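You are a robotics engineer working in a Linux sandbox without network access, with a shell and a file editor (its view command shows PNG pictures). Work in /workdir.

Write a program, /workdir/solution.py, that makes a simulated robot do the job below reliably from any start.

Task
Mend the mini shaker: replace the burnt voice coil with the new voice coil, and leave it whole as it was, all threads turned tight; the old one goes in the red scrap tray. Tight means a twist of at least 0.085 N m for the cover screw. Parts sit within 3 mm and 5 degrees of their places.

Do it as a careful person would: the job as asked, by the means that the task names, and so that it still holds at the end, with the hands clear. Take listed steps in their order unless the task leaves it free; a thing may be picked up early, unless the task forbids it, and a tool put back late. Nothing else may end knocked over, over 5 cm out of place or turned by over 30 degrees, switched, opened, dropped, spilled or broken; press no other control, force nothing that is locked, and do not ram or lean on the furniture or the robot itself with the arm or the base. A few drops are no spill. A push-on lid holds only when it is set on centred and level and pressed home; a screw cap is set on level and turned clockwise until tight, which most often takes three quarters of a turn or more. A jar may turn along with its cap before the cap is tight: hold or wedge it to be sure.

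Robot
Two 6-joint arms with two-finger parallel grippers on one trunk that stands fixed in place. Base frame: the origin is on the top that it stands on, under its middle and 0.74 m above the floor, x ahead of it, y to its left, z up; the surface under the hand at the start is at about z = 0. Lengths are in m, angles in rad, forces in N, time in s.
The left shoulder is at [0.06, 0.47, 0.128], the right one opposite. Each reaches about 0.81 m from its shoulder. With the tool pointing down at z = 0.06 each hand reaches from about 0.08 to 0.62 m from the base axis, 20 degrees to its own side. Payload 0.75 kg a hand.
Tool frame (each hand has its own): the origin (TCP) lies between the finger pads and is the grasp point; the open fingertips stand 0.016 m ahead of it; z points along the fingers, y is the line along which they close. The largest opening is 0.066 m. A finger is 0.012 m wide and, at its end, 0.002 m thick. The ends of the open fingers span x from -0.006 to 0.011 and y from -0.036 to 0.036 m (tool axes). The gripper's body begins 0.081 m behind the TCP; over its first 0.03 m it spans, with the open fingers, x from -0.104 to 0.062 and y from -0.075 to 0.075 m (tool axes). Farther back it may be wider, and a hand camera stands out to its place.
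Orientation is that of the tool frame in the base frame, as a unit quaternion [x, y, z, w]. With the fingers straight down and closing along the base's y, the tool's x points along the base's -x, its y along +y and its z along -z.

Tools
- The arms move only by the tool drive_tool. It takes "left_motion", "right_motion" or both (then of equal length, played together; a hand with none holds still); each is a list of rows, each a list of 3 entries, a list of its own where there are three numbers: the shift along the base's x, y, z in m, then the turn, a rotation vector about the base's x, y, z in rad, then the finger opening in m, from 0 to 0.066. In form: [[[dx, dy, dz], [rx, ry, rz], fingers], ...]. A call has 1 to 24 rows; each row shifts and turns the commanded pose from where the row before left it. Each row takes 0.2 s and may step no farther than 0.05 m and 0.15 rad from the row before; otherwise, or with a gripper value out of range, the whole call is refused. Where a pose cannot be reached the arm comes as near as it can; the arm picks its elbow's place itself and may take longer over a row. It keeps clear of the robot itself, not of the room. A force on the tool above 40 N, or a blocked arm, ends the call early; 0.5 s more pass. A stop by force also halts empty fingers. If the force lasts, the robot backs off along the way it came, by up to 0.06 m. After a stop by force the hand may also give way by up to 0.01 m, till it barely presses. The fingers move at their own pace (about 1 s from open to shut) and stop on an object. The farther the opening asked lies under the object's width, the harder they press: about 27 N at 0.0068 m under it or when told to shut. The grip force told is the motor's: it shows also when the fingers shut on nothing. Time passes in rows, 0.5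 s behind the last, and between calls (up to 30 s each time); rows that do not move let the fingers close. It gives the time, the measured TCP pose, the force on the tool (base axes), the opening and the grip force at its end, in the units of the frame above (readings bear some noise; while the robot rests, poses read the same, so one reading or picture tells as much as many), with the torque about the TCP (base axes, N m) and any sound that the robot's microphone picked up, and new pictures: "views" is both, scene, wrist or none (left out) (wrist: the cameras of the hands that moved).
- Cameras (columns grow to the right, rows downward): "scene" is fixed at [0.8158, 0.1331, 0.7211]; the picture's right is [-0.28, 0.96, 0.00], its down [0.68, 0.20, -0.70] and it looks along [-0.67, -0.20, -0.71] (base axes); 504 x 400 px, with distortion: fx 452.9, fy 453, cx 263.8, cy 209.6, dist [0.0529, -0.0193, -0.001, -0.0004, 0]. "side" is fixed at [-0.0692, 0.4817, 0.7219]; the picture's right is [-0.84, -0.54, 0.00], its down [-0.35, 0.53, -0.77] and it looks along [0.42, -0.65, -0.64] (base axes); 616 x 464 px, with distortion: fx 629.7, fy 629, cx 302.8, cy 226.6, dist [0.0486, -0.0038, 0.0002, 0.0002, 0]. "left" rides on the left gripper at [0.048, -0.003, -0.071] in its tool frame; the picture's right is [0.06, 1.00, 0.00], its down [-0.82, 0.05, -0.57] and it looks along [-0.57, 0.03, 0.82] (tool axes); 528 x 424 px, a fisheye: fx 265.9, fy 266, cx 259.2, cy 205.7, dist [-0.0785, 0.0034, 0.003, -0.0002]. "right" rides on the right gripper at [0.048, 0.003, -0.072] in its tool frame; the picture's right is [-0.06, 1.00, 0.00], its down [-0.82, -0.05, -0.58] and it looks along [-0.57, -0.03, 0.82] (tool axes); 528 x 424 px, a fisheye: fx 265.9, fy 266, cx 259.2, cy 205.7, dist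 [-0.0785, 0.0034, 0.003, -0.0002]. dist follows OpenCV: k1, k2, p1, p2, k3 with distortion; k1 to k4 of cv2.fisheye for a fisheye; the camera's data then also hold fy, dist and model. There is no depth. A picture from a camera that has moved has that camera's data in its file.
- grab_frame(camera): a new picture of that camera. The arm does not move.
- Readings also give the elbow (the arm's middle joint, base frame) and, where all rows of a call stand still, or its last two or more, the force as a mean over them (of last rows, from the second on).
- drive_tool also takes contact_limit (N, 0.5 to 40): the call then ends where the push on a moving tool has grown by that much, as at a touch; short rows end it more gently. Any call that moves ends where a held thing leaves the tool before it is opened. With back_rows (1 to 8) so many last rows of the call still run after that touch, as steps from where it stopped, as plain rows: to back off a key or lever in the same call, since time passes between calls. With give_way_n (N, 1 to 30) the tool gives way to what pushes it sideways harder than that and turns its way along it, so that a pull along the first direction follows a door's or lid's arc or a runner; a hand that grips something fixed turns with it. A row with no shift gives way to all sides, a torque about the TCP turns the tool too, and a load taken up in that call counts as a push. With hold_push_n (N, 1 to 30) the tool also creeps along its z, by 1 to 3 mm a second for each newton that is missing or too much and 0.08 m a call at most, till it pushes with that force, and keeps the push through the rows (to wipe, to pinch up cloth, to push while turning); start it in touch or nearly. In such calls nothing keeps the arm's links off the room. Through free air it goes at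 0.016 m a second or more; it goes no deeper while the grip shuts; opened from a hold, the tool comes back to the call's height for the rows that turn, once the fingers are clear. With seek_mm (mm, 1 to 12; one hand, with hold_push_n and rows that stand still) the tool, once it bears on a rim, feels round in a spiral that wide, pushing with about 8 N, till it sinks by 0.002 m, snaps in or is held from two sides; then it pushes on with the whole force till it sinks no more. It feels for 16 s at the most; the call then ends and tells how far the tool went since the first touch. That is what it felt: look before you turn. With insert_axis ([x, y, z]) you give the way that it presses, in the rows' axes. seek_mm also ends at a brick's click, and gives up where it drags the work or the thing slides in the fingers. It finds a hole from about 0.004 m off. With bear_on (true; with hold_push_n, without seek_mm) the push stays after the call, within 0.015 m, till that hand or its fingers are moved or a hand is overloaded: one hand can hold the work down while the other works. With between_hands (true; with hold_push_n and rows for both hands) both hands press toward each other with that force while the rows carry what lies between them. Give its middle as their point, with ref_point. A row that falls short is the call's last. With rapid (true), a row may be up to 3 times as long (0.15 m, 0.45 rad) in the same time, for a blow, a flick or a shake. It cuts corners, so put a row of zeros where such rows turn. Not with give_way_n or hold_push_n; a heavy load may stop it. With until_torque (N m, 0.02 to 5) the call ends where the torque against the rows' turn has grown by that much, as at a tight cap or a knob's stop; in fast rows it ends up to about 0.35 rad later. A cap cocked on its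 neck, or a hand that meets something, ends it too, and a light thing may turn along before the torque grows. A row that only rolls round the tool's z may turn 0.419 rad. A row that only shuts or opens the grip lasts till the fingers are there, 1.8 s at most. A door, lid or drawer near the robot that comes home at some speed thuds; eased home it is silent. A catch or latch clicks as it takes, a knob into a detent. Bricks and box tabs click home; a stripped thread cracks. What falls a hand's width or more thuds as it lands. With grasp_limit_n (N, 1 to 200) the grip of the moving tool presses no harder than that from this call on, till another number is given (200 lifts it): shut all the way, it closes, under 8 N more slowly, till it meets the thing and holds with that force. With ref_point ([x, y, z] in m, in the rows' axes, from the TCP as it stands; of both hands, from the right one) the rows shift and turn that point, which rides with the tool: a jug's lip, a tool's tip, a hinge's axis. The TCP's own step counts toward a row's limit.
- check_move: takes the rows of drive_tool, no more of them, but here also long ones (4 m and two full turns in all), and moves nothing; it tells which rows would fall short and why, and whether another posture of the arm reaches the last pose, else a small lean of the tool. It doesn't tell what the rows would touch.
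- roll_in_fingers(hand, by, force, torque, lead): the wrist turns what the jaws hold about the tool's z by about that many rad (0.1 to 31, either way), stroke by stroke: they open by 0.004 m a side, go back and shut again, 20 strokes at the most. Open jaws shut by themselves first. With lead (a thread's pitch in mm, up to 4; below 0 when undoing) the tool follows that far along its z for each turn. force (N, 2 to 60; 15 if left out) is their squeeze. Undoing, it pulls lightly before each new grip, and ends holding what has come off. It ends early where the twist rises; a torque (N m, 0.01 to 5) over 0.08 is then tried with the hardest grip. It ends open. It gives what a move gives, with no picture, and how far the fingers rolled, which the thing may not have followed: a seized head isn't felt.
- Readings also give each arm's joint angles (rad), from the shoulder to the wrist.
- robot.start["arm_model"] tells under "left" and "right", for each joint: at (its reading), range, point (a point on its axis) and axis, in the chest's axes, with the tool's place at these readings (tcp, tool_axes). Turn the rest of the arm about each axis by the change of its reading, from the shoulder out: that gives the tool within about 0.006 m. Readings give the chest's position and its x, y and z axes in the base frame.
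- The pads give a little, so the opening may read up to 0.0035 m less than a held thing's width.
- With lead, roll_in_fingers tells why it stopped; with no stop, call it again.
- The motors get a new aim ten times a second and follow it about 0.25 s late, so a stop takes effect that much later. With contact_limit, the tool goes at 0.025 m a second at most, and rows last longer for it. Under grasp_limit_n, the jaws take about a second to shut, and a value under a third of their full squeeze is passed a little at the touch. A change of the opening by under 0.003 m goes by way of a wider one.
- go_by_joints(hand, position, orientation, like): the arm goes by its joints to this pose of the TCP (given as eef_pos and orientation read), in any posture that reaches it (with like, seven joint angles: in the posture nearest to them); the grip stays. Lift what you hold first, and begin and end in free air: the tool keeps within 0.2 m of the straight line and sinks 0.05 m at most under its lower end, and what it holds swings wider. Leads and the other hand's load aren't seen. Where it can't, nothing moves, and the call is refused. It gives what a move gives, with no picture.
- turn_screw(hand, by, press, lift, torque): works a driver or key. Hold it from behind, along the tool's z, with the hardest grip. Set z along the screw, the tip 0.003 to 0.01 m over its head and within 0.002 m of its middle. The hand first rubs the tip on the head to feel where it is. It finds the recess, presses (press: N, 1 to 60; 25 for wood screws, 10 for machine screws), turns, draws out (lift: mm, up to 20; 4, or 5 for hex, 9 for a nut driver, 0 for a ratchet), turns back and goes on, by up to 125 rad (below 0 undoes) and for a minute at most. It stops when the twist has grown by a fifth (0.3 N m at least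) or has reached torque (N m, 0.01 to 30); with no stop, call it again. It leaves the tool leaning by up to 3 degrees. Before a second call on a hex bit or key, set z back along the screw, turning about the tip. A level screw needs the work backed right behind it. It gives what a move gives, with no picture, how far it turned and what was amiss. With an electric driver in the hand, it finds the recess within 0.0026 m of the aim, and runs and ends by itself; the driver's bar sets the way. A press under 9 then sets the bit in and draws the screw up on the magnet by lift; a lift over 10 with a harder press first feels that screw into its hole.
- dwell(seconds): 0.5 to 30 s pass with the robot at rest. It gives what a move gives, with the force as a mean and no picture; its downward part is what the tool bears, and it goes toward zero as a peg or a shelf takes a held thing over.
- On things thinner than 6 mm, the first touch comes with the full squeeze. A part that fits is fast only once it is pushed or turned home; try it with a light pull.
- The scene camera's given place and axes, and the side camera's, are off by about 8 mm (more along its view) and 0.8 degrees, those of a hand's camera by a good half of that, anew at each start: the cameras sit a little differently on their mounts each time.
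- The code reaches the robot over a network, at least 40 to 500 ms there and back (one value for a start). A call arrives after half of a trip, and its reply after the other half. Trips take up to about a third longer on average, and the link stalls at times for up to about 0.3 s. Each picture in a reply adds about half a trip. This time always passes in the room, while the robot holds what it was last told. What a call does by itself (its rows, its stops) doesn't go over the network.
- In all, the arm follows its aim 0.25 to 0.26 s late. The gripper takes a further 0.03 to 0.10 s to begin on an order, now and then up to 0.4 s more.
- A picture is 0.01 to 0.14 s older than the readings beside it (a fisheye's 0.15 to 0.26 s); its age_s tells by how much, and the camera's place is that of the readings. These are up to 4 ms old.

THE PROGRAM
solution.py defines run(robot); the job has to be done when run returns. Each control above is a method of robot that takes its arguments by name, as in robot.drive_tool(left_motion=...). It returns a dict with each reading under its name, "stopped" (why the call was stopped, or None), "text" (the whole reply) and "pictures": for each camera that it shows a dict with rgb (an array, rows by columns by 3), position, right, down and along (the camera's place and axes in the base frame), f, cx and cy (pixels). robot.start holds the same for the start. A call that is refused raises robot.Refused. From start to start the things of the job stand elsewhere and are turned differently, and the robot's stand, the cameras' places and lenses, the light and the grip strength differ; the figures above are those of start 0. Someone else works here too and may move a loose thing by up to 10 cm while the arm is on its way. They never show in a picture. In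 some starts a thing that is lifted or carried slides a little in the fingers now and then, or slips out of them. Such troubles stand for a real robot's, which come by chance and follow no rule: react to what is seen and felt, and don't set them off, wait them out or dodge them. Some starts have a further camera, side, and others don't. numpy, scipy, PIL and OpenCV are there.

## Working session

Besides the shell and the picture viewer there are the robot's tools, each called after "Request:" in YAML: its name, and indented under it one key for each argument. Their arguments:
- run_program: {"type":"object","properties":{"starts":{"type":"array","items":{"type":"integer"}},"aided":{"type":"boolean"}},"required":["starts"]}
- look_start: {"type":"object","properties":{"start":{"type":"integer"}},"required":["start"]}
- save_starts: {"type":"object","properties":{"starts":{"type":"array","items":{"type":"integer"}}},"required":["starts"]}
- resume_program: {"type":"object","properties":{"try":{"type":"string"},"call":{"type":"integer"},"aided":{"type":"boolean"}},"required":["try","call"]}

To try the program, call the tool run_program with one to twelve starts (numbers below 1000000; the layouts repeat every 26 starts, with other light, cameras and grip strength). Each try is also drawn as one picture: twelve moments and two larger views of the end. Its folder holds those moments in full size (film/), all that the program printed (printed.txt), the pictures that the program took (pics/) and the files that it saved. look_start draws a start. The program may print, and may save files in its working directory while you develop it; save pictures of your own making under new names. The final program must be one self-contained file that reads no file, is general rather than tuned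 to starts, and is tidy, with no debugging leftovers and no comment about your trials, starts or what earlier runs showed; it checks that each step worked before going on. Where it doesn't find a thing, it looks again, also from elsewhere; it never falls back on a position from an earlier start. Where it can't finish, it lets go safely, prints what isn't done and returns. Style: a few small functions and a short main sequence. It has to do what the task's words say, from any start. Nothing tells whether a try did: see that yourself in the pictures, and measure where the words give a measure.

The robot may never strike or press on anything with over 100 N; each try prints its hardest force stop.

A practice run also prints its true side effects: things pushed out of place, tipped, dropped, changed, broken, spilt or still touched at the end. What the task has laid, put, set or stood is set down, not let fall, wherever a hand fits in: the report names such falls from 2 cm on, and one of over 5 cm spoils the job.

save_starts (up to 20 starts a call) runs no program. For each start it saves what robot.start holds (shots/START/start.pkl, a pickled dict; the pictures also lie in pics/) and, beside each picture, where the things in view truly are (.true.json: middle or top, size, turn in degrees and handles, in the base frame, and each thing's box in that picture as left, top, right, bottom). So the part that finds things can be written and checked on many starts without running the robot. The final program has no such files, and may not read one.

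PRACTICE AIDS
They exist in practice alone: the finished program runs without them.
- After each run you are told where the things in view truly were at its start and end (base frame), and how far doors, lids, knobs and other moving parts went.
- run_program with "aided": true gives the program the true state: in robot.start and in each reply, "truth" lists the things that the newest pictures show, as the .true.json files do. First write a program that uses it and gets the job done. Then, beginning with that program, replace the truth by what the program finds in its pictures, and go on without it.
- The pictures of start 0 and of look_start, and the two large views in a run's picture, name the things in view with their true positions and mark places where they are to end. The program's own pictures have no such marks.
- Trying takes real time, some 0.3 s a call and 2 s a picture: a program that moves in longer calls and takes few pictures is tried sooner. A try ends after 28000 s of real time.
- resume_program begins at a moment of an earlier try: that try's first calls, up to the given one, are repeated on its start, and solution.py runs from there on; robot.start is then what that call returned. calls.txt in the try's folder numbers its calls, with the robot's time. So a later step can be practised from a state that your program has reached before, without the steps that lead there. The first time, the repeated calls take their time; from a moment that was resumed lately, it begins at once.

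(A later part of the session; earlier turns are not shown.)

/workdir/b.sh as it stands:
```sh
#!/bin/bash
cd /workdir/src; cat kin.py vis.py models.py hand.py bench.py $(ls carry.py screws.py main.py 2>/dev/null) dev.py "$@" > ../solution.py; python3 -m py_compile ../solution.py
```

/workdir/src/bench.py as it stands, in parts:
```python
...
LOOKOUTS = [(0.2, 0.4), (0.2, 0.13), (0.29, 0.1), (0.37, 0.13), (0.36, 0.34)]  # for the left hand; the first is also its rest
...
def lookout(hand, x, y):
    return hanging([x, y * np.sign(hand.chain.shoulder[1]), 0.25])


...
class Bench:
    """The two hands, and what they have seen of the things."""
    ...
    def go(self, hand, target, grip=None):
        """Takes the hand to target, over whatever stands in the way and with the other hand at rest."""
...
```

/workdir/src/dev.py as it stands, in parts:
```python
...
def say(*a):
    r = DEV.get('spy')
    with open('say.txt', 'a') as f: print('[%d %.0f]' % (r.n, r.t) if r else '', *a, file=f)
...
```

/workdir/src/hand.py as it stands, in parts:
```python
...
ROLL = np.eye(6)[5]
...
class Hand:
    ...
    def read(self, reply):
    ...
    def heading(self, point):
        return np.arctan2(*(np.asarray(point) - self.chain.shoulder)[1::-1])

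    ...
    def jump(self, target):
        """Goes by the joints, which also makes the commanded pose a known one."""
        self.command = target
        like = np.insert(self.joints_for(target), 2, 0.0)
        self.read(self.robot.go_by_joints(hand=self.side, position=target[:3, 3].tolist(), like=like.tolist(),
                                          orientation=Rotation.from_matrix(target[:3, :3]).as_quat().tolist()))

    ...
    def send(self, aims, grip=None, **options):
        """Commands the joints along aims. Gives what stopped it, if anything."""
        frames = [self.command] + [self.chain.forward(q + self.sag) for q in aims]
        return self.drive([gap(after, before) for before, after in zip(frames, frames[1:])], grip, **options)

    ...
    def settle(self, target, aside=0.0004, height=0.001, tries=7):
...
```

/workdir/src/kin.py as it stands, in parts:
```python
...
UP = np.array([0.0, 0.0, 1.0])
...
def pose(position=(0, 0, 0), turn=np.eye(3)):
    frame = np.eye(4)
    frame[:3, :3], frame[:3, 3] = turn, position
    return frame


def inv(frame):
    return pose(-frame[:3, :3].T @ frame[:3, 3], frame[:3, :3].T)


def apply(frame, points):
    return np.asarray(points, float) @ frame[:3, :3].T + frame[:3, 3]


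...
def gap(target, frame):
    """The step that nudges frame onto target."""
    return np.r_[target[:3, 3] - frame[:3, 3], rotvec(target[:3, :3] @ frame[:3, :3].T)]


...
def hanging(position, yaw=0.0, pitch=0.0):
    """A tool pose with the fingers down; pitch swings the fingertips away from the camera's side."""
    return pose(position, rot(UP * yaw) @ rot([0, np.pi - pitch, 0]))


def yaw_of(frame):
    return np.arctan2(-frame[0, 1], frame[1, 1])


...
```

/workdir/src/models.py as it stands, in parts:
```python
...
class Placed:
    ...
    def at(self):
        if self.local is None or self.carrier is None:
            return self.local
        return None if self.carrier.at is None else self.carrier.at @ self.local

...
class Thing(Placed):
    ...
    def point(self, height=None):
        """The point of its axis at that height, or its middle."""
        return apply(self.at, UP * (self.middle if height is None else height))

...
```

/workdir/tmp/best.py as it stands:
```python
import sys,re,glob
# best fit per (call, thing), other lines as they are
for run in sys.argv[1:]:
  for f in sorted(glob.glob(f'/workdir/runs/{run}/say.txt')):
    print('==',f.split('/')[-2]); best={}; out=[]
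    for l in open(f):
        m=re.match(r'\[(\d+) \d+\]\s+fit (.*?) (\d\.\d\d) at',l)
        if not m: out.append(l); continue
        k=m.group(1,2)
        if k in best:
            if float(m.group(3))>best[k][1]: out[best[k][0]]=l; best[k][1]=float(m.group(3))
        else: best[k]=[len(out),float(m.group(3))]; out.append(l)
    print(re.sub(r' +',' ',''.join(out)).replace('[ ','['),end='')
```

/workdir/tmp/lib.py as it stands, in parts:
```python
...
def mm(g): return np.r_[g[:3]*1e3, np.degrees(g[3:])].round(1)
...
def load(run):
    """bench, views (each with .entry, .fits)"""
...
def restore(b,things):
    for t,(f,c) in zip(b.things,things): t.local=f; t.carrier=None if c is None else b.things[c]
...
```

View /workdir/tmp/m.png

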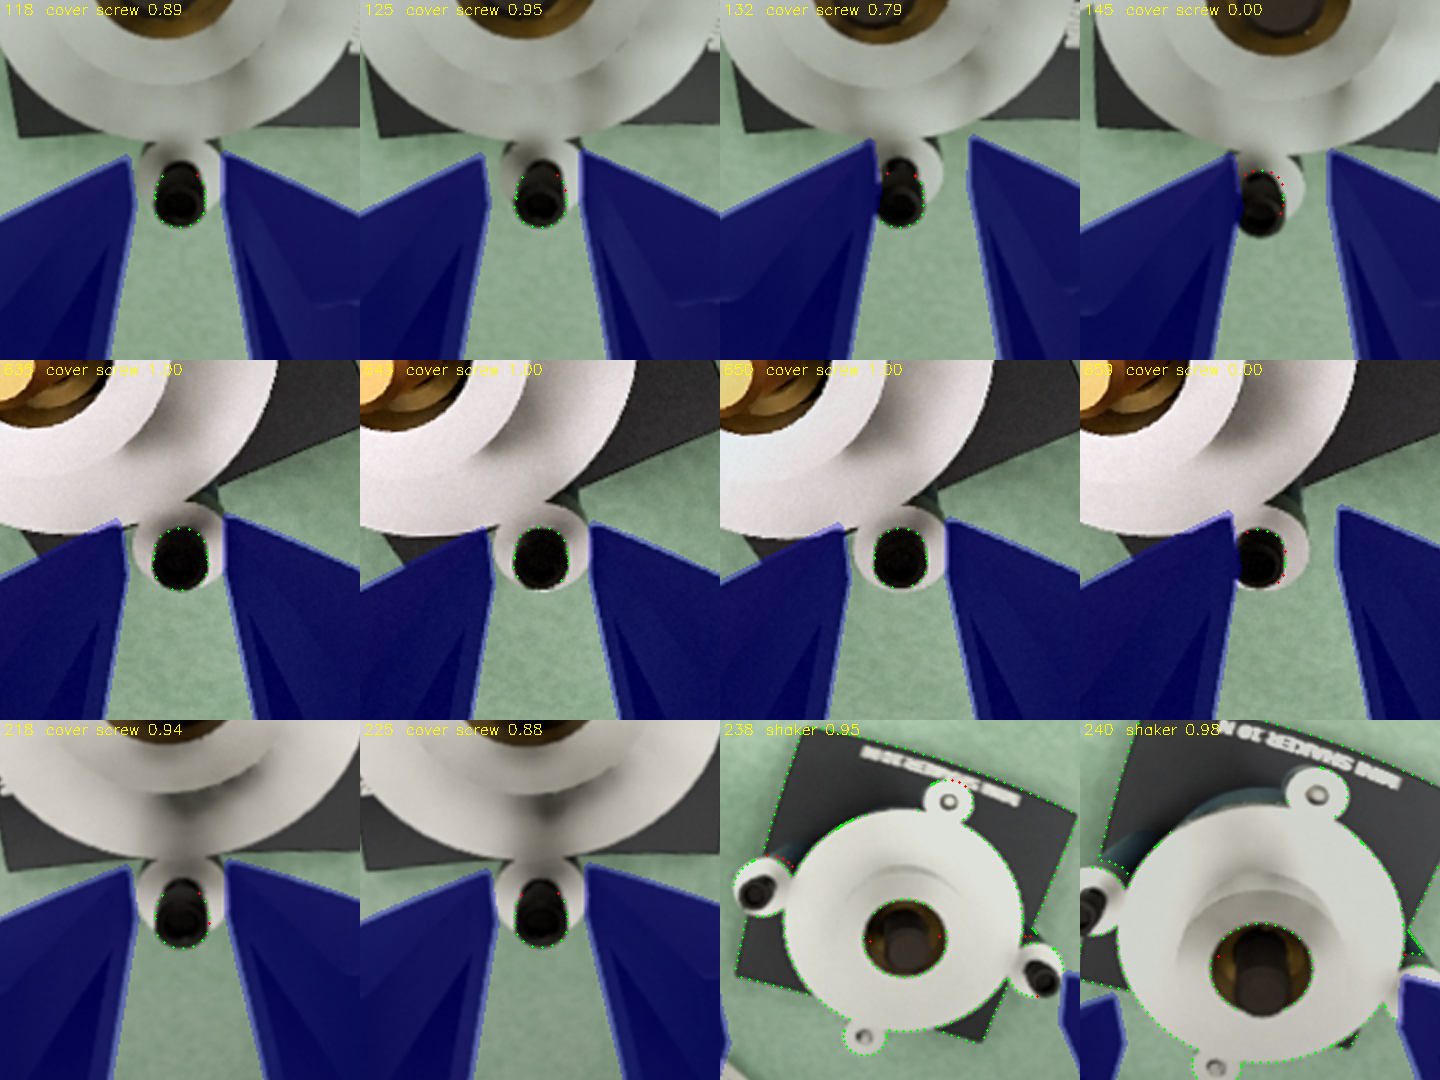

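View /workdir/runs/030_start11/film.png

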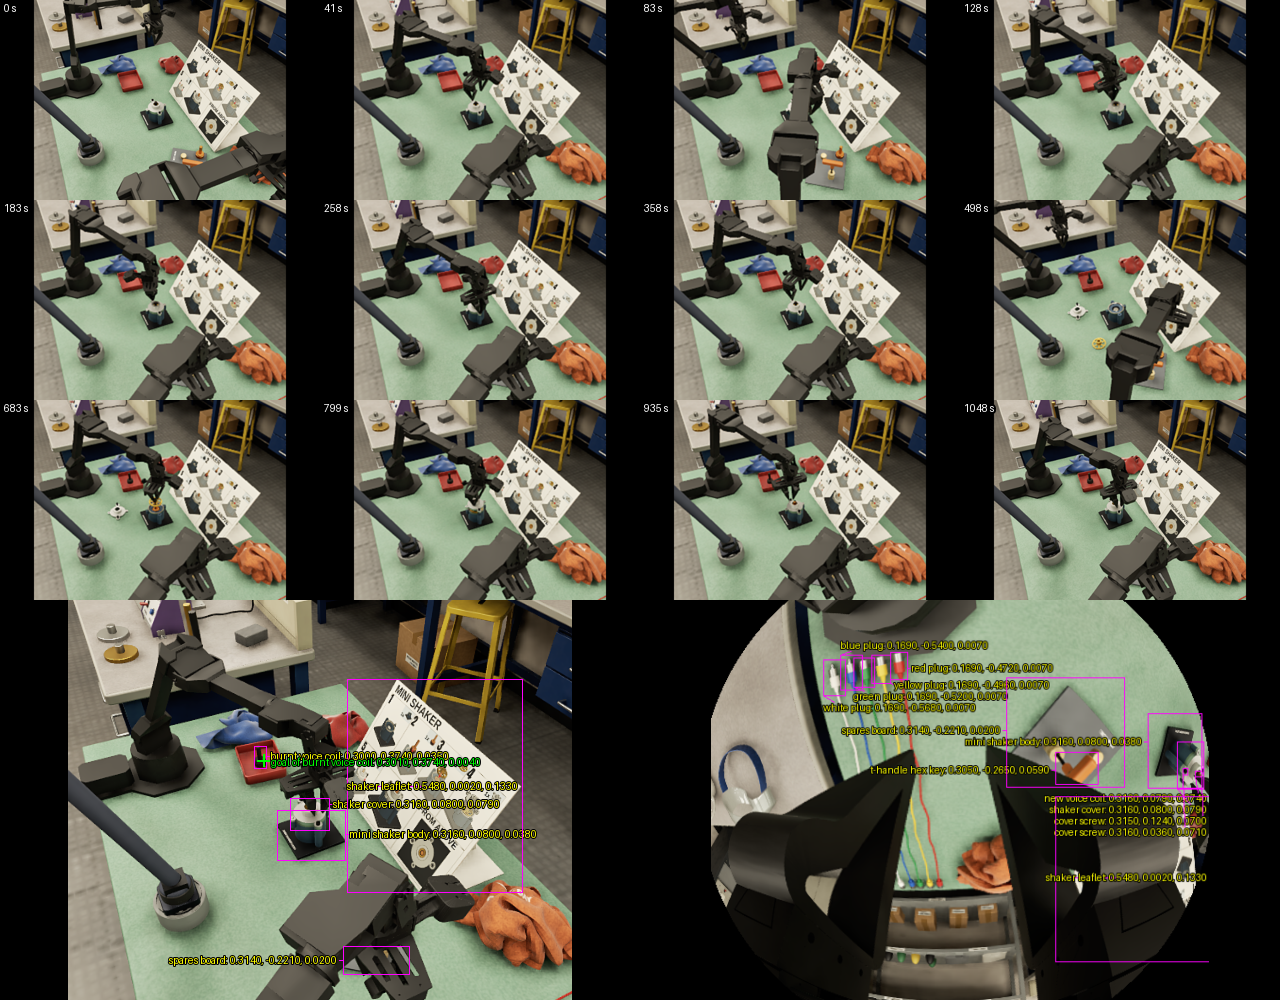

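```bash
cd /workdir && cat > tmp/drv.py <<'E'
exec(open('/workdir/tmp/lib.py').read())
# drv.py run from to thing height : tool pose relative to a point on the thing's axis
run,a,z,I,H=sys.argv[1],int(sys.argv[2]),int(sys.argv[3]),int(sys.argv[4]),float(sys.argv[5])
b=Bench(_R); L=pickle.load(open(f'/workdir/runs/{run}/log.pkl','rb'))
for e in L:
    if 'N' in e and a<=e['N']<=z:
        restore(b,e['things']); t=b.things[I]; s=e['side']; r=e['reply']; at=e['at']
        p=t.point(H); rows=e['args'][s+'_motion']
        print(e['N'],s[0],'/'.join(e['who'][:3]),len(rows),'in tool',(apply(inv(at),p)*1e3).round(1),'tcp',(at[:3,3]*1e3).round(1),'yaw %.0f lean %.1f'%(np.degrees(yaw_of(at)),np.degrees(np.arccos(-at[2,2]))),'w %.1f'%(r[s+'_gripper_width']*1e3),'slack',(e['slack']*1e3).round().astype(int),'tw %.2f'%r[s+'_wrist_torque'][2],'F',np.round(r[s+'_contact_force']).astype(int),'STOP' if r['stopped'] else '')
E
python3 tmp/drv.py 030_start0 112 145 8 0.0777; echo; python3 tmp/drv.py 030_start4 644 659 9 0.0777; echo; python3 tmp/drv.py 030_start21 238 248 1 0.0855
```

```text
112 r trim/settle/stroke 3 in tool [-1.8 -1.3 12. ] tcp [270.4 -39.   97.3] yaw -91 lean 0.9 w 17.8 slack [ 0  0 -1  0 13 -1] tw 0.00 F [2 3 2] 
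113 r trim/settle/stroke 3 in tool [ 1.1  0.2 12.9] tcp [269.  -41.7  98.2] yaw -91 lean 0.2 w 17.8 slack [ 0  0  3  1 -7 -3] tw -0.03 F [-1 -4 -1] 
114 r open_to/stroke/undo 1 in tool [ 0.8  0.3 13.2] tcp [268.9 -41.4  98.4] yaw -91 lean 0.2 w 7.8 slack [-1  0  4  1 -1  5] tw -0.04 F [-1 -5  0] 
115 r roll/stroke/undo 14 in tool [ 0.8 -0.2 13.7] tcp [268.7 -41.3  99. ] yaw -141 lean 0.0 w 7.8 slack [ 0  1  4 -2 -1  0] tw -0.03 F [ 0 -1  2] 
116 r open_to/stroke/undo 1 in tool [ 0.6 -0.6 13.7] tcp [269.1 -41.5  99. ] yaw -141 lean 0.1 w 17.8 slack [ 0  1  4 -1 -2  4] tw -0.01 F [1 3 0] 
117 r roll/face/gauge 6 in tool [-0.3  0.2 13.1] tcp [269.5 -40.9  98.4] yaw 95 lean 0.3 w 17.8 slack [ 0  1  2 -1  5 18] tw 0.01 F [4 4 2] 
119 r roll/face/stroke 8 in tool [ 0.9 -0.4 12.7] tcp [269.5 -42.   98. ] yaw -91 lean 0.3 w 17.8 slack [ 0  1  1  2  2 14] tw -0.02 F [ 0 -2 -1] 
120 r trim/settle/stroke 3 in tool [ 1.1 -0.5 13.1] tcp [269.6 -42.1  98.4] yaw -91 lean 0.3 w 17.8 slack [ 0  1 -1  3 -2  1] tw -0.04 F [-3 -5 -3] 
121 r open_to/stroke/undo 1 in tool [ 1.   0.  12.9] tcp [269.1 -42.   98.3] yaw -90 lean 0.3 w 8.4 slack [-1  0  0  0 -2  3] tw -0.05 F [-3 -5  1] 
122 r roll/stroke/undo 14 in tool [ 0.5 -0.3 13.3] tcp [269.  -41.7  98.6] yaw -141 lean 0.1 w 8.4 slack [ 1  1  0 -5  0  2] tw -0.04 F [-2 -3 -1] 
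123 r open_to/stroke/undo 1 in tool [ 0.4 -0.4 13.3] tcp [269.1 -41.6  98.6] yaw -141 lean 0.1 w 18.5 slack [ 0  1  1 -3  0  5] tw 0.04 F [-2 -4 -2] 
124 r roll/face/gauge 6 in tool [-0.1  1.6 13.8] tcp [270.8 -41.1  99.1] yaw 95 lean 0.5 w 18.5 slack [ 3  2  1 -3  5 13] tw 0.02 F [2 2 0] 
126 r roll/face/stroke 8 in tool [-0.  -2.  13.8] tcp [270.8 -41.   99.1] yaw -91 lean 0.5 w 18.5 slack [ 2  1  2 -2  5 13] tw 0.06 F [2 3 0] 
127 r trim/settle/stroke 3 in tool [ 0.5  0.2 13.9] tcp [268.8 -41.5  99.2] yaw -91 lean 0.3 w 18.5 slack [ 0  0  0 -1 -1 -3] tw -0.04 F [ 0 -1 -1] 
128 r open_to/stroke/undo 1 in tool [ 0.3 -0.1 13.8] tcp [269.1 -41.3  99.2] yaw -90 lean 0.4 w 7.8 slack [ 1  0  0 -1  2  9] tw 0.02 F [2 4 0] 
129 r roll/stroke/undo 14 in tool [-5.2 -4.6 13.6] tcp [262.3 -39.5  99. ] yaw 29 lean 0.8 w 0.0 slack [ 1 17 14 -2  0 11] tw 0.05 F [0 1 1] STOP
130 r open_to/stroke/undo 1 in tool [-5.9 -5.9 13.6] tcp [261.1 -38.7  99.1] yaw 29 lean 0.9 w 18.1 slack [-1 17 13 -4  2 11] tw -0.02 F [1 3 1] 
131 r roll/face/gauge 3 in tool [-2.8 -4.3 15.9] tcp [265.4 -44.  101.3] yaw 95 lean 1.9 w 18.3 slack [ 17  17  21 -16 -23  14] tw 0.01 F [-3 -9  0] 
133 r roll/face/stroke 8 in tool [ 0.7  8.4 17.4] tcp [261.9 -39.3 102.8] yaw -89 lean 1.5 w 17.8 slack [ -7   4  47  17 -43   4] tw -0.01 F [ -5 -10   1] 
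134 r move/settle/stroke 4 in tool [-1.6 -1.4 25.6] tcp [271.4 -37.  111. ] yaw -91 lean 1.0 w 18.1 slack [ -9 -14  55  17 -53 -10] tw 0.01 F [1 3 0] 
135 r move/settle/stroke 5 in tool [-0.6 -0.5 18.2] tcp [270.7 -38.2 103.6] yaw -91 lean 0.5 w 18.1 slack [ -6 -15  36   8 -27  -5] tw -0.03 F [ 0  1 -1] 
136 r move/settle/stroke 4 in tool [ 1.9 -1.6 12.8] tcp [271.8 -40.8  98.2] yaw -91 lean 0.5 w 18.1 slack [ -1 -16  17   7  -9  -3] tw 0.02 F [ 5 10  1] 
137 r trim/settle/stroke 3 in tool [-0.7 -1.1 15.1] tcp [271.3 -38.3 100.5] yaw -91 lean 0.1 w 18.1 slack [ 0  0  8  1 -3  0] tw -0.04 F [-2 -4 -2] 
138 r trim/settle/stroke 3 in tool [-2.4 -1.  17.7] tcp [271.3 -36.7 103.1] yaw -91 lean 0.4 w 18.1 slack [-1  0  9  0  2  2] tw -0.02 F [-2 -4 -3] 
139 r move/settle/stroke 4 in tool [ 0.3 -1.  13. ] tcp [271.3 -39.3  98.4] yaw -91 lean 0.0 w 18.1 slack [  3 -16  17   0  -4   0] tw 0.01 F [ 6 12  0] 
140 r trim/settle/stroke 3 in tool [-0.6 -1.1 13.9] tcp [271.3 -38.4  99.4] yaw -91 lean 0.2 w 18.1 slack [ 0  0  3  3  2 -7] tw -0.01 F [-4 -6 -2] 
141 r open_to/stroke/undo 1 in tool [-1.2 -0.  14.3] tcp [270.3 -37.8  99.7] yaw -91 lean 0.2 w 7.6 slack [-2  0  4  0 -1  4] tw -0.02 F [-4 -9  0] 
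142 r roll/stroke/undo 14 in tool [-8.3 -0.1 12.2] tcp [264.  -33.6  97.7] yaw -41 lean 1.1 w 0.0 slack [  5  21 -28 -23  46  25] tw -0.01 F [-4 -8 -3] STOP
143 r open_to/stroke/undo 1 in tool [-8.2 -0.2 12.3] tcp [264.2 -33.7  97.8] yaw -41 lean 1.0 w 18.1 slack [  5  21 -28 -21  46  20] tw 0.00 F [-1 -1 -1] 
144 r roll/face/gauge 6 in tool [ 3.5 -3.9 14.4] tcp [266.5 -35.6  99.9] yaw 94 lean 1.8 w 18.1 slack [ 18   0  13 -38 -10  28] tw -0.02 F [-3 -8  0] 

644 r move/settle/stroke 4 in tool [ 2.  -0.4 16.1] tcp [ 248.1 -141.2   94.7] yaw -145 lean 0.3 w 17.8 slack [ 1  9  8 -1 -5  1] tw -0.02 F [2 2 2] 
645 r trim/settle/stroke 3 in tool [ 0.6 -0.2 16.3] tcp [ 249.  -140.3   94.9] yaw -145 lean 0.1 w 17.8 slack [ 0  0  0  0 -2  2] tw -0.03 F [-3 -4 -5] 
646 r open_to/stroke/run_in 1 in tool [ 0.4  0.  16.5] tcp [ 249.  -140.    95.1] yaw -145 lean 0.1 w 7.8 slack [0 0 2 0 0 0] tw 0.04 F [-3 -4  0] 
647 r roll/stroke/run_in 14 in tool [ 0.9 -0.4 15.9] tcp [ 249.5 -140.9   94.5] yaw -94 lean 1.3 w 7.8 slack [ -1  13 -19   6  28   4] tw 0.07 F [-3 -7 -2] 
648 r open_to/stroke/run_in 1 in tool [ 0.1 -0.6 16.9] tcp [ 249.8 -140.2   95.5] yaw -94 lean 1.3 w 17.8 slack [ -2  12 -14   7  24  -1] tw 0.00 F [-2 -5 -3] 
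649 r roll/face/gauge 14 in tool [-1.5 -0.1 20.5] tcp [ 250.7 -139.2   99.2] yaw -146 lean 0.7 w 17.8 slack [ 3  7  7 -2 -2 -8] tw -0.04 F [-2 -4  1] 
651 r roll/face/stroke 2 in tool [ 0.5  2.  19.9] tcp [ 249.3 -138.6   98.5] yaw -179 lean 0.7 w 17.8 slack [  3   5   7 -10  -3  13] tw 0.04 F [-2 -4  0] 
652 r move/settle/stroke 4 in tool [ 1.4  1.3 15.6] tcp [ 248.5 -139.1   94.2] yaw -180 lean 0.6 w 17.8 slack [  4   5  13 -12  -3   9] tw -0.03 F [2 4 3] 
653 r trim/settle/stroke 3 in tool [ 0.9  1.1 16. ] tcp [ 249.  -139.4   94.5] yaw 180 lean 0.6 w 17.8 slack [ 2  1  0 -8  4  1] tw -0.04 F [-3 -3 -3] 
654 r trim/settle/stroke 3 in tool [-0.2 -0.1 17. ] tcp [ 250.1 -140.5   95.5] yaw -180 lean 0.5 w 17.8 slack [ 1  0  4  1 -5  3] tw -0.01 F [ 0 -1 -2] 
655 r open_to/stroke/run_in 1 in tool [ 0.1  0.7 17.5] tcp [ 249.8 -139.7   96.1] yaw -180 lean 0.5 w 7.8 slack [ 1  1  5 -2  1  4] tw 0.00 F [-1 -1  0] 
656 r roll/stroke/run_in 11 in tool [10.  -2.4 15.6] tcp [ 256.7 -147.9   94.2] yaw -60 lean 0.8 w 0.0 slack [ 17  16 -23  19  26   6] tw 0.02 F [ 2 -2 -1] 
657 r open_to/stroke/run_in 1 in tool [ 3.  -1.3 16.1] tcp [ 252.2 -142.6   94.6] yaw -60 lean 1.1 w 18.1 slack [  3  16 -22  12  34  -3] tw 0.03 F [-1 -2 -2] 
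658 r roll/face/gauge 12 in tool [-3.1 -1.8 19.5] tcp [ 253.2 -140.3   98. ] yaw -146 lean 0.4 w 18.1 slack [ 3  5  6 10  5 -4] tw -0.04 F [0 0 0] 

239 r move/go/pick 5 in tool [ 4.2 -0.  42.1] tcp [405.2 -46.3 127.9] yaw 51 lean 5.2 w 54.0 slack [  2 -12  -1   0  -3   2] tw -0.01 F [10 14  0] 
241 r move/pick/g 6 in tool [ 3.3  0.2 13. ] tcp [406.3 -45.6  98.9] yaw 51 lean 5.9 w 54.0 slack [ 1 16 -3  2  7  0] tw 0.00 F [3 4 3] 
242 r move/settle/pick 4 in tool [3.3 0.  8.8] tcp [406.5 -45.2  94.8] yaw 51 lean 5.8 w 54.0 slack [ 1 13  2  1  0 -2] tw -0.02 F [0 0 3] 
243 r trim/settle/pick 3 in tool [ 3.4 -0.4 10.5] tcp [406.1 -45.   96.5] yaw 51 lean 5.7 w 54.0 slack [ 0  0  6 -2 -6  1] tw -0.02 F [6 7 3] 
244 r move/settle/pick 4 in tool [ 4.4  0.1 10.5] tcp [407.  -44.5  96.5] yaw 51 lean 6.1 w 54.0 slack [ -1 -12   5   2   2   2] tw -0.03 F [-1  0 -4] 
245 r move/settle/pick 4 in tool [ 3.1 -0.2  7.7] tcp [406.3 -45.1  93.6] yaw 51 lean 5.8 w 54.0 slack [-1 12  1  1  4 -2] tw -0.01 F [-3 -4  1] 
246 r move/settle/pick 4 in tool [ 3.9 -0.3  9.8] tcp [406.5 -44.6  95.8] yaw 51 lean 5.9 w 54.0 slack [ -2 -14   3   0  -1  -2] tw -0.08 F [ 6  7 -1] 
247 r trim/settle/pick 3 in tool [3.7 0.2 9.7] tcp [406.8 -45.1  95.7] yaw 50 lean 5.9 w 54.0 slack [ 0  1 -2  0  5 -6] tw -0.05 F [-1 -1 -2] 
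248 r open_to/pick/g 1 in tool [ 2.9 -0.3 10. ] tcp [405.8 -45.3  95.9] yaw 51 lean 5.6 w 38.8 slack [-1  1 -2  0 -5  9] tw -0.02 F [-5 -7  0] 
```

```bash
cd /workdir && python3 - <<'E'
import pickle,numpy as np
for run in ('030_start21','030_start4','030_start11','029_start0','029_start11'):
    L=pickle.load(open(f'runs/{run}/log.pkl','rb')); t=0; out=[]
    for e in L:
        if 'reply' not in e: continue
        r=e['reply']
        if 'who' in e and e['who'][0]=='open_to' and e['who'][1]=='pick':
            s=e['side']; out.append('%d %s w %.1f f %.1f dt %.1f'%(e['N'],s[0],r[s+'_gripper_width']*1e3,r[s+'_gripper_force'],r['time']-t)); k=2
        elif out and k: k-=1; out[-1]+=' | %.1f'%(r.get(s+'_gripper_width',0)*1e3)
        t=r.get('time',t)
    print(run,*out,sep='\n  ')
print([e for e in L if 'who' in e][-1]['reply']['text'][:900])
E
python3 tmp/best.py 030_start11 030_start4 | grep -E "lowered|sink|sits|plan|pick|==" | cut -c1-100
```

```text
030_start21
  248 r w 38.8 f 24.3 dt 1.8
030_start4
  212 r w 35.5 f 29.0 dt 1.7 | 35.5 | 35.5
  252 r w 18.1 f 29.1 dt 1.2 | 18.1 | 18.1
  293 l w 10.4 f 29.2 dt 1.2 | 10.4 | 10.4
  326 r w 10.7 f 29.2 dt 1.2 | 10.7 | 10.7
  373 r w 18.1 f 29.2 dt 1.2 | 18.1 | 18.1
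  465 r w 35.5 f 29.0 dt 1.2 | 35.5 | 35.5
030_start11
  209 l w 37.4 f 32.8 dt 1.1 | 37.1 | 37.1
  243 l w 18.7 f 33.1 dt 1.1 | 18.7 | 18.7
  281 l w 10.4 f 32.9 dt 1.3 | 10.4 | 10.4
  316 r w 10.4 f 32.9 dt 1.3 | 10.4 | 10.4
  429 l w 18.7 f 32.8 dt 1.3 | 18.7 | 18.7
  503 l w 36.7 f 32.9 dt 1.1 | 36.7 | 36.7
029_start0
  226 r w 38.0 f 27.3 dt 1.3 | 37.8 | 37.8
  262 r w 19.3 f 27.3 dt 1.7 | 19.3 | 19.3
029_start11
  217 l w 37.8 f 32.7 dt 1.2 | 37.8 | 37.8
  250 l w 19.1 f 33.4 dt 1.1 | 19.1 | 19.1
  283 l w 10.4 f 33.2 dt 1.3 | 10.4 | 10.4
time: 472.6
left_eef_pos: [0.3051, 0.3705, 0.0654]
left_orientation: [0.173, 0.985, -0.019, -0.007]
left_contact_force: [0.1, -0.2, 4.3]
left_wrist_torque: [0.13, 0.23, -0.03]
left_gripper_width: 0.0104
left_gripper_force: 33.4
left_joint angles: [0.354, -0.14, 0.0, 2.306, 0.049, 0.983, -0.021]
left_elbow: [0.0759, 0.4641, 0.4329]
right_eef_pos: [0.1951, -0.4082, 0.253]
right_orientation: [0.016, 1.0, -0.009, -0.006]
right_contact_force: [0.1, 0.3, -0.7]
right_wrist_torque: [-0.02, 0.0, 0.0]
right_gripper_width: 0.0659
right_gripper_force: 0.1
right_joint angles: [0.442, -0.681, 0.0, 2.072, -0.01, 1.772, 0.469]
right_elbow: [-0.0689, -0.531, 0.3992]
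left joints allow a turn about the tool's z of: [2.967, -2.967]
chest position: [0.0, -0.0001, 0.128]
chest axes: [[1.0, 0.0, 0.0], [0.0, 1.0, 0.0], [0.0, 0.0, 1.0]]
== 030_start11
[199 349] plan cover -> ('left', array([-0.98, 0. , -0.21]))
[212 370] pick cover -> None
[229 392] lowered, miss [0.6 0. 0.3 0. 0.2 -0.3]
[231 393] sink cover -> None
[234 396] sits cover -> True
[234 396] plan flexure ring -> ('left', array([-0.98, 0. , -0.32]))
[246 413] pick flexure ring -> None
[264 436] lowered, miss [-0.1 -1. 0.3 -0.2 -0.1 -0.4]
[266 437] sink flexure ring -> None
[269 441] sits flexure ring -> True
[269 441] plan burnt coil -> ('left', array([-0.98, 0. , 0.62]))
[284 465] pick burnt coil -> None
[296 481] lowered, miss [-0.2 0. 1.2 -0. -0.1 -0.4]
[298 482] sink burnt coil -> None
[301 486] sits burnt coil -> True
[301 486] plan new coil -> ('right', array([2.3 , 0.4 , -0.58]))
[319 518] pick new coil -> None
[332 537] lowered, miss [0.6 1. 14. 0.3 -0.3 0.2]
[345 552] lowered, miss [1.1 0.2 18. 0.1 -0.2 0.1]
[354 561] lowered, miss [0.6 0.7 13.9 0.3 -0.1 0.3]
[364 572] lowered, miss [1.4 0.6 17.5 0.4 -0.5 -0. ]
[376 584] lowered, miss [1.4 0.8 11. -0. -0.5 0.2]
[391 602] lowered, miss [-0.6 -0.8 13.6 -0.2 -0. 0.1]
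[412 625] lowered, miss [0.9 -0.1 -0.1 0.2 -0.2 -0.6]
[414 626] sink new coil -> None
[417 630] sits new coil -> True
[417 630] plan flexure ring -> ('left', array([-1.31, 0. , 0.35]))
[432 656] pick flexure ring -> None
[451 678] lowered, miss [0.5 -0.4 33.7 -0.2 -0.4 -0.1]
[470 698] lowered, miss [0.4 -1.2 15. -0.2 -0.1 -0.6]
[488 717] lowered, miss [0.2 -0.3 -0.5 -0.2 0. -0.2]
[490 718] sink flexure ring -> None
[493 722] sits flexure ring -> True
[493 722] plan cover -> ('left', array([-1.19, 0. , 0.24]))
[506 740] pick cover -> None
[523 762] lowered, miss [0.1 -0.2 14.6 -0.2 0.2 -0.5]
[532 772] lowered, miss [-0.4 -0.3 17.8 -0. -0.1 -0.4]
[542 782] lowered, miss [0.2 -0.6 18. 0. -0. -0.1]
[552 793] lowered, miss [-0.1 1.4 14.4 0.2 0.2 -0.1]
[570 813] lowered, miss [0.8 0.2 7. 0.1 -0. -0. ]
[579 822] lowered, miss [-0.4 0.2 7.4 0. 0.1 -0. ]
[590 834] lowered, miss [0.3 -1. 2.5 -0.3 -0.2 -0.3]
[592 834] sink cover -> None
[595 838] sits cover -> True
== 030_start4
[202 342] plan cover -> ('right', array([1.05, 0. , 0.33]))
[215 362] pick cover -> None
[235 386] lowered, miss [0. -0.4 -1. 0.1 -0. 0.3]
[237 387] sink cover -> None
[240 390] sits cover -> True
[240 390] plan flexure ring -> ('right', array([1.05, 0. , 0.12]))
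[255 410] pick flexure ring -> None
[268 425] lowered, miss [0.6 1. -0.2 0.6 0.1 0.1]
[270 426] sink flexure ring -> None
[273 429] sits flexure ring -> True
[273 429] plan burnt coil -> ('left', array([-1.21, 0.4 , 0.41]))
[296 463] pick burnt coil -> None
[306 476] lowered, miss [1. -0.4 5.4 -0.2 -0.3 -0. ]
[308 476] sink burnt coil -> None
[311 480] sits burnt coil -> True
[311 480] plan new coil -> ('right', array([0.62, 0. , 0.42]))
[329 507] pick new coil -> None
[345 524] lowered, miss [0.2 -0.7 6.2 0.1 -0.1 -0. ]
[358 537] lowered, miss [0.4 0.1 -0.3 0.2 -0.1 0. ]
[360 537] sink new coil -> None
[363 541] sits new coil -> True
[363 541] plan flexure ring -> ('right', array([1.17, 0. , -0.13]))
[376 557] pick flexure ring -> None
[386 569] lowered, miss [0.3 0.4 41.6 0.3 -0.1 0.4]
[396 578] lowered, miss [0.3 0.7 41. 0. 0.1 0.2]
[411 593] lowered, miss [0.9 0.9 27.2 0.1 -0.1 0. ]
[430 612] lowered, miss [1.2 0.3 13.5 0.3 0. -0.3]
[447 628] lowered, miss [1. 1.1 -0.5 0.2 -0. 0.7]
[449 629] sink flexure ring -> None
[452 632] sits flexure ring -> True
[452 632] plan cover -> ('right', array([1.38, 0. , -0.34]))
[468 652] pick cover -> None
[485 671] lowered, miss [-1.5 -0.7 8.6 -0.1 0.3 0.8]
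[502 688] lowered, miss [0.3 -0.5 -0.3 -0.1 -0.1 -0.2]
[504 689] sink cover -> None
[507 692] sits cover -> True
 r = f(*a, **k); say(name, *[x.name for x in a if isinstance(x, Thing)], '->', r if name != 'plan' o
```

```bash
cd /workdir && cat > tmp/drv2.py <<'E'
exec(open('/workdir/tmp/lib.py').read())
# drv2.py run from to thing height : a held thing's axis point relative to the shaker
run,a,z,I,H=sys.argv[1],int(sys.argv[2]),int(sys.argv[3]),int(sys.argv[4]),float(sys.argv[5])
b=Bench(_R); L=pickle.load(open(f'/workdir/runs/{run}/log.pkl','rb')); hold=None
for e in L:
    if e['name']=='look' : at0=e['at']
    if e['name']=='fit' and a<=e['n']<=z: print('     fit',b.things[e['thing']].name,'%.2f'%e['share'],mm(gap(e['after']@pose(UP*H),e['before']@pose(UP*H))))
    if 'N' in e and a<=e['N']<=z:
        restore(b,e['things']); t=b.things[I]; s=e['side']; r=e['reply']; at=e['at']
        p=t.point(H)-b.shaker.point(H); rows=e['args'][s+'_motion']
        print(e['N'],'/'.join(e['who'][:2]),'dz %.1f'%(sum(x[0][2] for x in rows)*1e3),(p*1e3).round(1),'tilt %.1f'%np.degrees(t.tilt),'slack',(e['slack']*1e3).round().astype(int),'F',np.round(r[s+'_contact_force']).astype(int),'STOP' if r['stopped'] else '')
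E
python3 tmp/drv2.py 030_start11 320 414 4 0.043 | sed 's/  */ /g'
```

```text
320 move/go dz 72.6 [ 65.9 -274.4 88.6] tilt 2.6 slack [ 2 -7 -13 -3 3 11] F [ 0 1 -6] 
321 move/go dz -8.9 [-2.8 0.2 88.4] tilt 0.2 slack [ -2 16 -16 -1 5 -6] F [-10 -16 -6] 
322 move/go dz -39.5 [ 1.9 -1.3 49.5] tilt 0.5 slack [ 2 2 13 2 -9 -6] F [ -7 -10 -2] 
 fit new coil 0.80 [ 0. 0.6 -0.2 2.6 0.2 0.1]
 fit shaker 0.81 [-0.2 -0.3 -0. 0.2 -0.1 0. ]
324 move/sink dz -23.2 [ 1. 1.2 28. ] tilt 0.6 slack [ 3 10 11 -1 0 2] F [-2 -2 1] 
 fit new coil 0.74 [ 0.1 0.1 -0.2 0.1 -0. 0. ]
 fit shaker 0.77 [-0. 0. 0.2 0. -0. 0. ]
326 move/sink dz -5.6 [-0.4 -0.2 21.4] tilt 0.3 slack [ 2 12 3 -2 3 2] F [-4 -5 0] 
327 trim/settle dz 9.0 [ 0.5 0.3 21.6] tilt 0.5 slack [ 0 0 0 1 2 -3] F [ 2 4 -1] 
328 move/lower dz -10.7 [ 0.3 0.5 20.3] tilt 0.5 slack [ 0 11 7 -1 0 6] F [-4 -7 0] 
329 move/lower dz -2.0 [ 0.6 0.5 19.2] tilt 0.5 slack [ 1 10 13 0 -5 5] F [1 1 4] 
330 move/lower dz -1.2 [ 1. 0.5 15.5] tilt 0.6 slack [3 9 6 0 3 8] F [5 5 4] 
331 move/lower dz -1.6 [ 0.8 0.3 15. ] tilt 0.5 slack [ 2 10 10 1 -2 6] F [1 2 3] 
332 move/lower dz -3.2 [ 0.8 1.3 14. ] tilt 0.7 slack [ 2 12 11 1 0 3] F [4 5 6] 
333 relax/sink dz 11.2 [ 0.5 0.9 13.8] tilt 0.7 slack [ 0 0 0 -1 -3 7] F [ 0 0 -2] 
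 fit new coil 0.79 [-0.1 0.2 -0.1 0.2 -0.1 0.1]
 fit shaker 0.73 [-0.2 0.2 0. -0. 0. 0. ]
335 move/sink dz 2.9 [ 0.1 -0.1 22.1] tilt 0.3 slack [-3 13 -7 2 1 -4] F [-3 -7 -1] 
 fit new coil 0.77 [ 0.1 -0.2 0. -0.3 -0. -0. ]
 fit shaker 0.76 [-0. -0.2 0.2 0. -0. 0. ]
337 move/sink dz -8.7 [-0.4 1.1 17.3] tilt 0.4 slack [-3 9 11 -1 -1 2] F [2 3 4] 
338 trim/settle dz 8.8 [ 0. -1.2 16.2] tilt 0.3 slack [ 0 0 -2 2 -1 -5] F [-2 -4 -3] 
339 trim/settle dz -0.1 [-0.8 -0.5 18. ] tilt 0.1 slack [ 0 0 5 -1 -8 3] F [ -7 -10 -4] 
340 trim/settle dz 1.9 [ 0.9 0.7 19.5] tilt 0.4 slack [ 0 0 5 1 0 -1] F [ -6 -11 -4] 
341 trim/settle dz 1.2 [ 1.1 1.8 21. ] tilt 0.6 slack [ 0 0 4 -1 6 1] F [2 3 0] 
342 move/settle dz 1.0 [-0.3 0.1 14.9] tilt 0.3 slack [ -3 -13 5 -1 4 8] F [ 3 7 -2] 
343 move/settle dz 7.8 [ 1.8 1.6 20.6] tilt 0.6 slack [ 0 -15 7 -1 -4 -5] F [ 1 0 -5] 
344 move/settle dz -3.3 [ 1.3 0.2 17.7] tilt 0.4 slack [ 3 -15 3 1 0 1] F [ 4 5 -4] 
345 move/lower dz -2.0 [ 1.2 0.3 18. ] tilt 0.5 slack [ 3 -14 9 2 -5 0] F [ 8 13 1] 
346 relax/sink dz -5.4 [ 1.3 0.3 17.7] tilt 0.6 slack [ 0 1 -4 0 4 2] F [ 6 10 1] 
 fit new coil 0.80 [ 0. 0. 0.1 0.2 -0.1 0. ]
 fit shaker 0.74 [-0.1 0.2 -0.1 -0. 0. 0. ]
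348 move/sink dz -4.4 [-0.3 -2. 18.2] tilt 0.1 slack [ 0 13 -10 -1 4 -1] F [ -6 -10 -4] 
 fit new coil 0.78 [ 0.1 -0.6 0.2 -1.3 -0.1 -0.1]
 fit shaker 0.73 [ 0.1 0.1 0.2 -0. -0.1 0.3]
350 move/sink dz 11.2 [-0.2 -0.7 17.4] tilt 0.2 slack [ -3 -17 14 3 -7 -4] F [11 17 0] 
351 trim/settle dz -6.1 [ 0.4 -1.1 17.4] tilt 0.3 slack [ 0 0 0 1 0 -2] F [-3 -4 -3] 
352 move/lower dz 3.8 [-0.3 -1.6 16.1] tilt 0.3 slack [ -3 -17 17 4 -11 4] F [ 9 16 1] 
353 move/lower dz -2.0 [-0. -1.6 13.6] tilt 0.6 slack [-3 -9 0 3 6 6] F [11 20 -1] 
354 move/lower dz -13.3 [ 0.8 0.2 13.9] tilt 0.6 slack [-1 15 -3 -3 -3 7] F [ -9 -14 -2] 
355 relax/sink dz 8.2 [ 1.2 0.4 14.3] tilt 0.7 slack [ 1 0 2 -1 0 2] F [ 1 2 -1] 
 fit new coil 0.80 [-0.1 0.7 -0.2 1.4 0.1 0.1]
 fit shaker 0.74 [-0.1 -0.2 -0.1 0. 0. -0.4]
357 move/sink dz 2.2 [ 1.9 2.5 23.8] tilt 0.7 slack [ 4 13 1 -3 -2 1] F [ -7 -12 -3] 
 fit new coil 0.71 [ 0.1 -0.6 0.1 -1.4 -0.2 -0. ]
 fit shaker 0.76 [-0.3 0.1 -0.2 -0.1 0. 0.1]
359 move/sink dz 7.0 [-0.3 0.4 17.4] tilt 0.2 slack [ -2 -13 1 -4 0 9] F [12 20 0] 
360 trim/settle dz -6.8 [-0.1 0.4 16.5] tilt 0.3 slack [ 0 1 -5 -2 2 4] F [5 8 1] 
361 trim/settle dz -1.0 [ 1.4 0.5 16.7] tilt 0.4 slack [ 0 0 0 5 1 -7] F [4 7 0] 
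362 trim/settle dz 0.3 [-0.6 -0.1 16.8] tilt 0.2 slack [ 0 0 1 -2 -8 6] F [-3 -4 -3] 
363 trim/settle dz 0.6 [ 0.2 1. 17.3] tilt 0.4 slack [ 0 0 0 -2 0 -4] F [-5 -8 -4] 
364 move/lower dz -8.9 [ 2.3 1.6 17.5] tilt 0.9 slack [ 0 17 -4 4 7 2] F [2 3 4] 
365 relax/sink dz 9.3 [ 2.3 1.6 17.5] tilt 0.9 slack [0 0 0 0 0 0] F [ 0 1 -2] 
 fit new coil 0.71 [ 0.3 -1. 0.3 -1.3 -0.6 0.2]
 fit shaker 0.74 [ 0.4 -0.1 0.2 0. -0. -0.1]
367 move/sink dz 10.8 [ 0.6 0.6 21.5] tilt 0.8 slack [ -2 -11 -2 5 11 1] F [ 9 15 0] 
 fit new coil 0.80 [-0.3 1.2 -0.5 1.9 0.7 -0.1]
 fit shaker 0.75 [-0.1 -0.3 -0.2 0. 0.1 0.1]
369 move/sink dz -17.7 [-0.4 -1.6 18. ] tilt 0.4 slack [ 4 19 -12 -1 7 -1] F [ -8 -14 -3] 
370 trim/settle dz 8.1 [-1.5 0.3 18.8] tilt 0.8 slack [ 0 -1 2 -1 -3 3] F [ 1 2 -1] 
371 move/lower dz -9.0 [-0.6 0.1 17.6] tilt 0.4 slack [ 2 17 -6 0 1 4] F [ -8 -16 -3] 
372 move/lower dz -6.6 [-0.1 0.9 15.1] tilt 0.5 slack [ 2 13 11 1 1 2] F [-1 -2 2] 
373 move/lower dz 17.0 [ 0. 0.6 14.6] tilt 0.5 slack [ 2 -16 12 2 -1 0] F [11 17 1] 
374 move/lower dz -21.0 [ 0.1 0. 10.9] tilt 0.4 slack [ 1 13 13 7 -4 0] F [ -6 -10 -1] 
375 move/lower dz 17.0 [ 0.4 -0. 10.5] tilt 0.4 slack [ -2 -19 19 7 -9 -2] F [ 2 5 -4] 
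376 move/lower dz -2.0 [ 0.8 0.6 11. ] tilt 0.6 slack [ -3 -17 23 8 -12 -2] F [ 9 14 1] 
377 relax/sink dz -3.0 [ 0.6 0.8 11.1] tilt 0.6 slack [0 0 0 0 0 0] F [ 2 3 -1] 
 fit new coil 0.79 [ 0.2 0.2 0. 0.4 -0.2 0.1]
 fit shaker 0.73 [-0. 0.4 0.2 -0. -0. 0. ]
379 move/sink dz 0.9 [ 1. 1.1 18.4] tilt 0.4 slack [-3 10 2 0 -1 0] F [-10 -15 -3] 
 fit new coil 0.74 [-0.1 -0.1 0. -0.1 0.2 -0.1]
 fit shaker 0.74 [ 0.1 0.2 0.1 0. -0. -0. ]
381 move/sink dz 10.5 [ 1.1 0.2 15.3] tilt 0.2 slack [ -2 -18 12 1 -6 -6] F [ 4 7 -3] 
382 trim/settle dz -7.1 [ 2.1 0.4 15.7] tilt 0.5 slack [ 0 1 0 2 8 -1] F [ 3 3 -1] 
383 trim/settle dz -0.0 [-0.1 -1.5 14.3] tilt 0.2 slack [ 0 0 -3 -3 -2 5] F [ 9 13 2] 
384 trim/settle dz -0.9 [ 0.1 -1.4 14.5] tilt 0.2 slack [-1 0 2 2 -5 -6] F [ 0 0 -2] 
385 trim/settle dz 0.5 [ 1.9 -0.7 14.7] tilt 0.3 slack [ 0 1 -1 2 4 -1] F [ 9 14 2] 
386 trim/settle dz -0.0 [ 0.1 -1.5 13.8] tilt 0.1 slack [ 0 1 -4 -2 0 2] F [ 2 4 -2] 
387 trim/settle dz -0.8 [ 0.4 -0.6 12.6] tilt 0.2 slack [-1 0 -5 -1 5 4] F [ 6 11 -1] 
388 move/settle dz 12.3 [ 1. -1.3 17.1] tilt 0.3 slack [ -3 -10 -10 5 0 -8] F [ 4 7 -4] 
389 move/lower dz -17.1 [ 0.8 -1.7 16.8] tilt 0.2 slack [-3 15 -6 5 -7 -3] F [ -8 -12 -2] 
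390 move/lower dz -8.1 [ 0.2 -2.1 14.3] tilt 0.1 slack [-3 16 8 3 -7 -1] F [2 3 5] 
391 move/lower dz -2.0 [ 0.4 -1.6 13.6] tilt 0.2 slack [ -3 15 13 4 -10 -3] F [1 2 4] 
392 relax/sink dz 13.1 [-0.4 -2.2 14.2] tilt 0.1 slack [ 0 0 3 -2 -7 7] F [-4 -7 -4] 
 fit new coil 0.72 [ 0.2 -0.4 0.3 -0.7 -0.5 0.1]
 fit shaker 0.73 [-0.2 0.1 -0.1 0. -0. -0. ]
394 move/sink dz 6.4 [-0.6 2.2 21.6] tilt 0.4 slack [ -2 0 4 -2 -10 3] F [ 0 1 -1] 
 fit new coil 0.75 [-0.2 0.6 -0.5 0.6 0.5 -0.1]
 fit shaker 0.76 [ 0. -0.2 -0.1 0. -0. -0. ]
396 move/sink dz -15.4 [-0.7 -0.4 13.5] tilt 0.1 slack [ 2 15 -6 1 1 -1] F [-5 -9 -2] 
397 trim/settle dz 8.2 [-0.5 -0.2 14.2] tilt 0.1 slack [ 0 0 3 3 -9 -6] F [1 2 0] 
398 trim/settle dz 1.3 [-0.6 1.9 15. ] tilt 0.6 slack [ 0 0 0 -3 1 3] F [-6 -9 -4] 
399 trim/settle dz -0.2 [ 1.3 0.9 14.9] tilt 0.6 slack [2 0 0 2 1 1] F [2 4 1] 
400 trim/settle dz 0.4 [ 0.5 1.6 13.6] tilt 0.8 slack [ 2 0 -7 -2 9 6] F [3 6 1] 
401 trim/settle dz -2.2 [-0.2 0.6 13.8] tilt 0.8 slack [ 1 1 0 2 -2 -9] F [5 6 1] 
402 trim/settle dz 0.8 [-0.4 0.9 14. ] tilt 0.9 slack [ 1 0 0 1 -3 6] F [ 0 -1 -3] 
403 trim/settle dz 0.4 [-0.4 1.3 14.1] tilt 1.3 slack [ 3 -1 1 -4 -2 3] F [-3 -3 -2] 
404 move/lower dz -10.6 [ 0.5 -0.5 9.8] tilt 0.2 slack [ 6 12 -3 -3 -2 1] F [ -9 -15 -2] 
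405 move/lower dz 14.5 [1. 0.8 9.4] tilt 0.3 slack [ 3 -15 0 2 2 -3] F [10 16 0] 
406 move/lower dz -2.0 [1. 0.9 8.8] tilt 0.4 slack [ 2 -13 2 5 0 -7] F [ 8 12 -1] 
407 move/lower dz -18.5 [0.8 1. 6.9] tilt 0.5 slack [ 2 15 0 6 1 -2] F [2 2 4] 
408 move/lower dz -2.0 [1. 1. 5.5] tilt 0.6 slack [ 1 16 1 7 1 -4] F [2 2 4] 
409 move/lower dz -2.0 [0.9 0.9 2.5] tilt 0.4 slack [ 1 13 3 7 -2 -6] F [-2 -3 4] 
410 move/lower dz -2.0 [0.8 0.8 0.1] tilt 0.4 slack [ 1 14 0 6 1 -7] F [2 3 4] 
411 move/lower dz -2.0 [ 0.8 1.1 -0. ] tilt 0.4 slack [ 1 15 4 5 -2 -9] F [3 4 9] 
412 move/lower dz -2.0 [ 0.8 1.3 -0.1] tilt 0.6 slack [ 1 21 -1 4 2 -10] F [2 2 7] 
413 relax/sink dz 12.1 [0.9 1.5 0.1] tilt 0.7 slack [ 0 0 1 -1 -1 4] F [-4 -6 -2] 
 fit new coil 0.65 [ 0. -1.6 0.5 -2.8 -0.3 -0.1]
 fit shaker 0.68 [-0.2 0.2 0.1 -0. 0. 0.1]
```

```bash
cd /workdir && cat > src/t4.py <<'E'
@dev
def run(robot):
    b = Bench(robot)
    for x in b.hands: x.jump(lookout(x, *LOOKOUTS[0]))
    h = b.left
    p = np.array([.316, .08, .2]); T = hanging(p, h.heading(p)); b.go(h, T); h.settle(T)
    q0 = h.q.copy(); E = np.eye(6)
    def rec(tag, seqs):
        out = []
        for s in seqs:
            h.send([q0 + d for d in s]); out.append(h.q - q0)
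        out = np.array(out) * 1e3
        say(tag); [say('   q%d' % (j + 1), out[:, j].round(1)) for j in (1, 2, 3, 4)]
    Z = 0 * E[0]
    for w in (0, .03, .12):
        W = [w * ROLL, Z] if w else [Z, Z]
        rec('hold w%.2f' % w, [[Z] + W] * 4)
        rec('pitch +-20 w%.2f' % w, [[s * .02 * E[4], s * .02 * E[4], Z] + W for s in (1, -1, 1, 1, -1, -1)])
    rec('ramp w.03', [[k * .004 * E[4], k * .004 * E[4] + .03 * ROLL, k * .004 * E[4]] for k in (1, 2, 3, 4, 5, 4, 3, 2, 1, 0, -1, -2)])
    rec('ramp w.12', [[k * .004 * E[4], k * .004 * E[4] + .12 * ROLL, k * .004 * E[4]] for k in (1, 2, 3, 4, 5, 4, 3, 2, 1, 0, -1, -2)])
    rec('ramp q4 w.12', [[k * .004 * E[3], k * .004 * E[3] + .12 * ROLL, k * .004 * E[3]] for k in (1, 2, 3, 4, 5, 4, 3, 2, 1, 0, -1, -2)])
    rec('ramp q3 w.12', [[k * .004 * E[2], k * .004 * E[2] + .12 * ROLL, k * .004 * E[2]] for k in (1, 2, 3, 4, 5, 4, 3, 2, 1, 0, -1, -2)])
E
./b.sh t4.py
```

```text
(no output)
```

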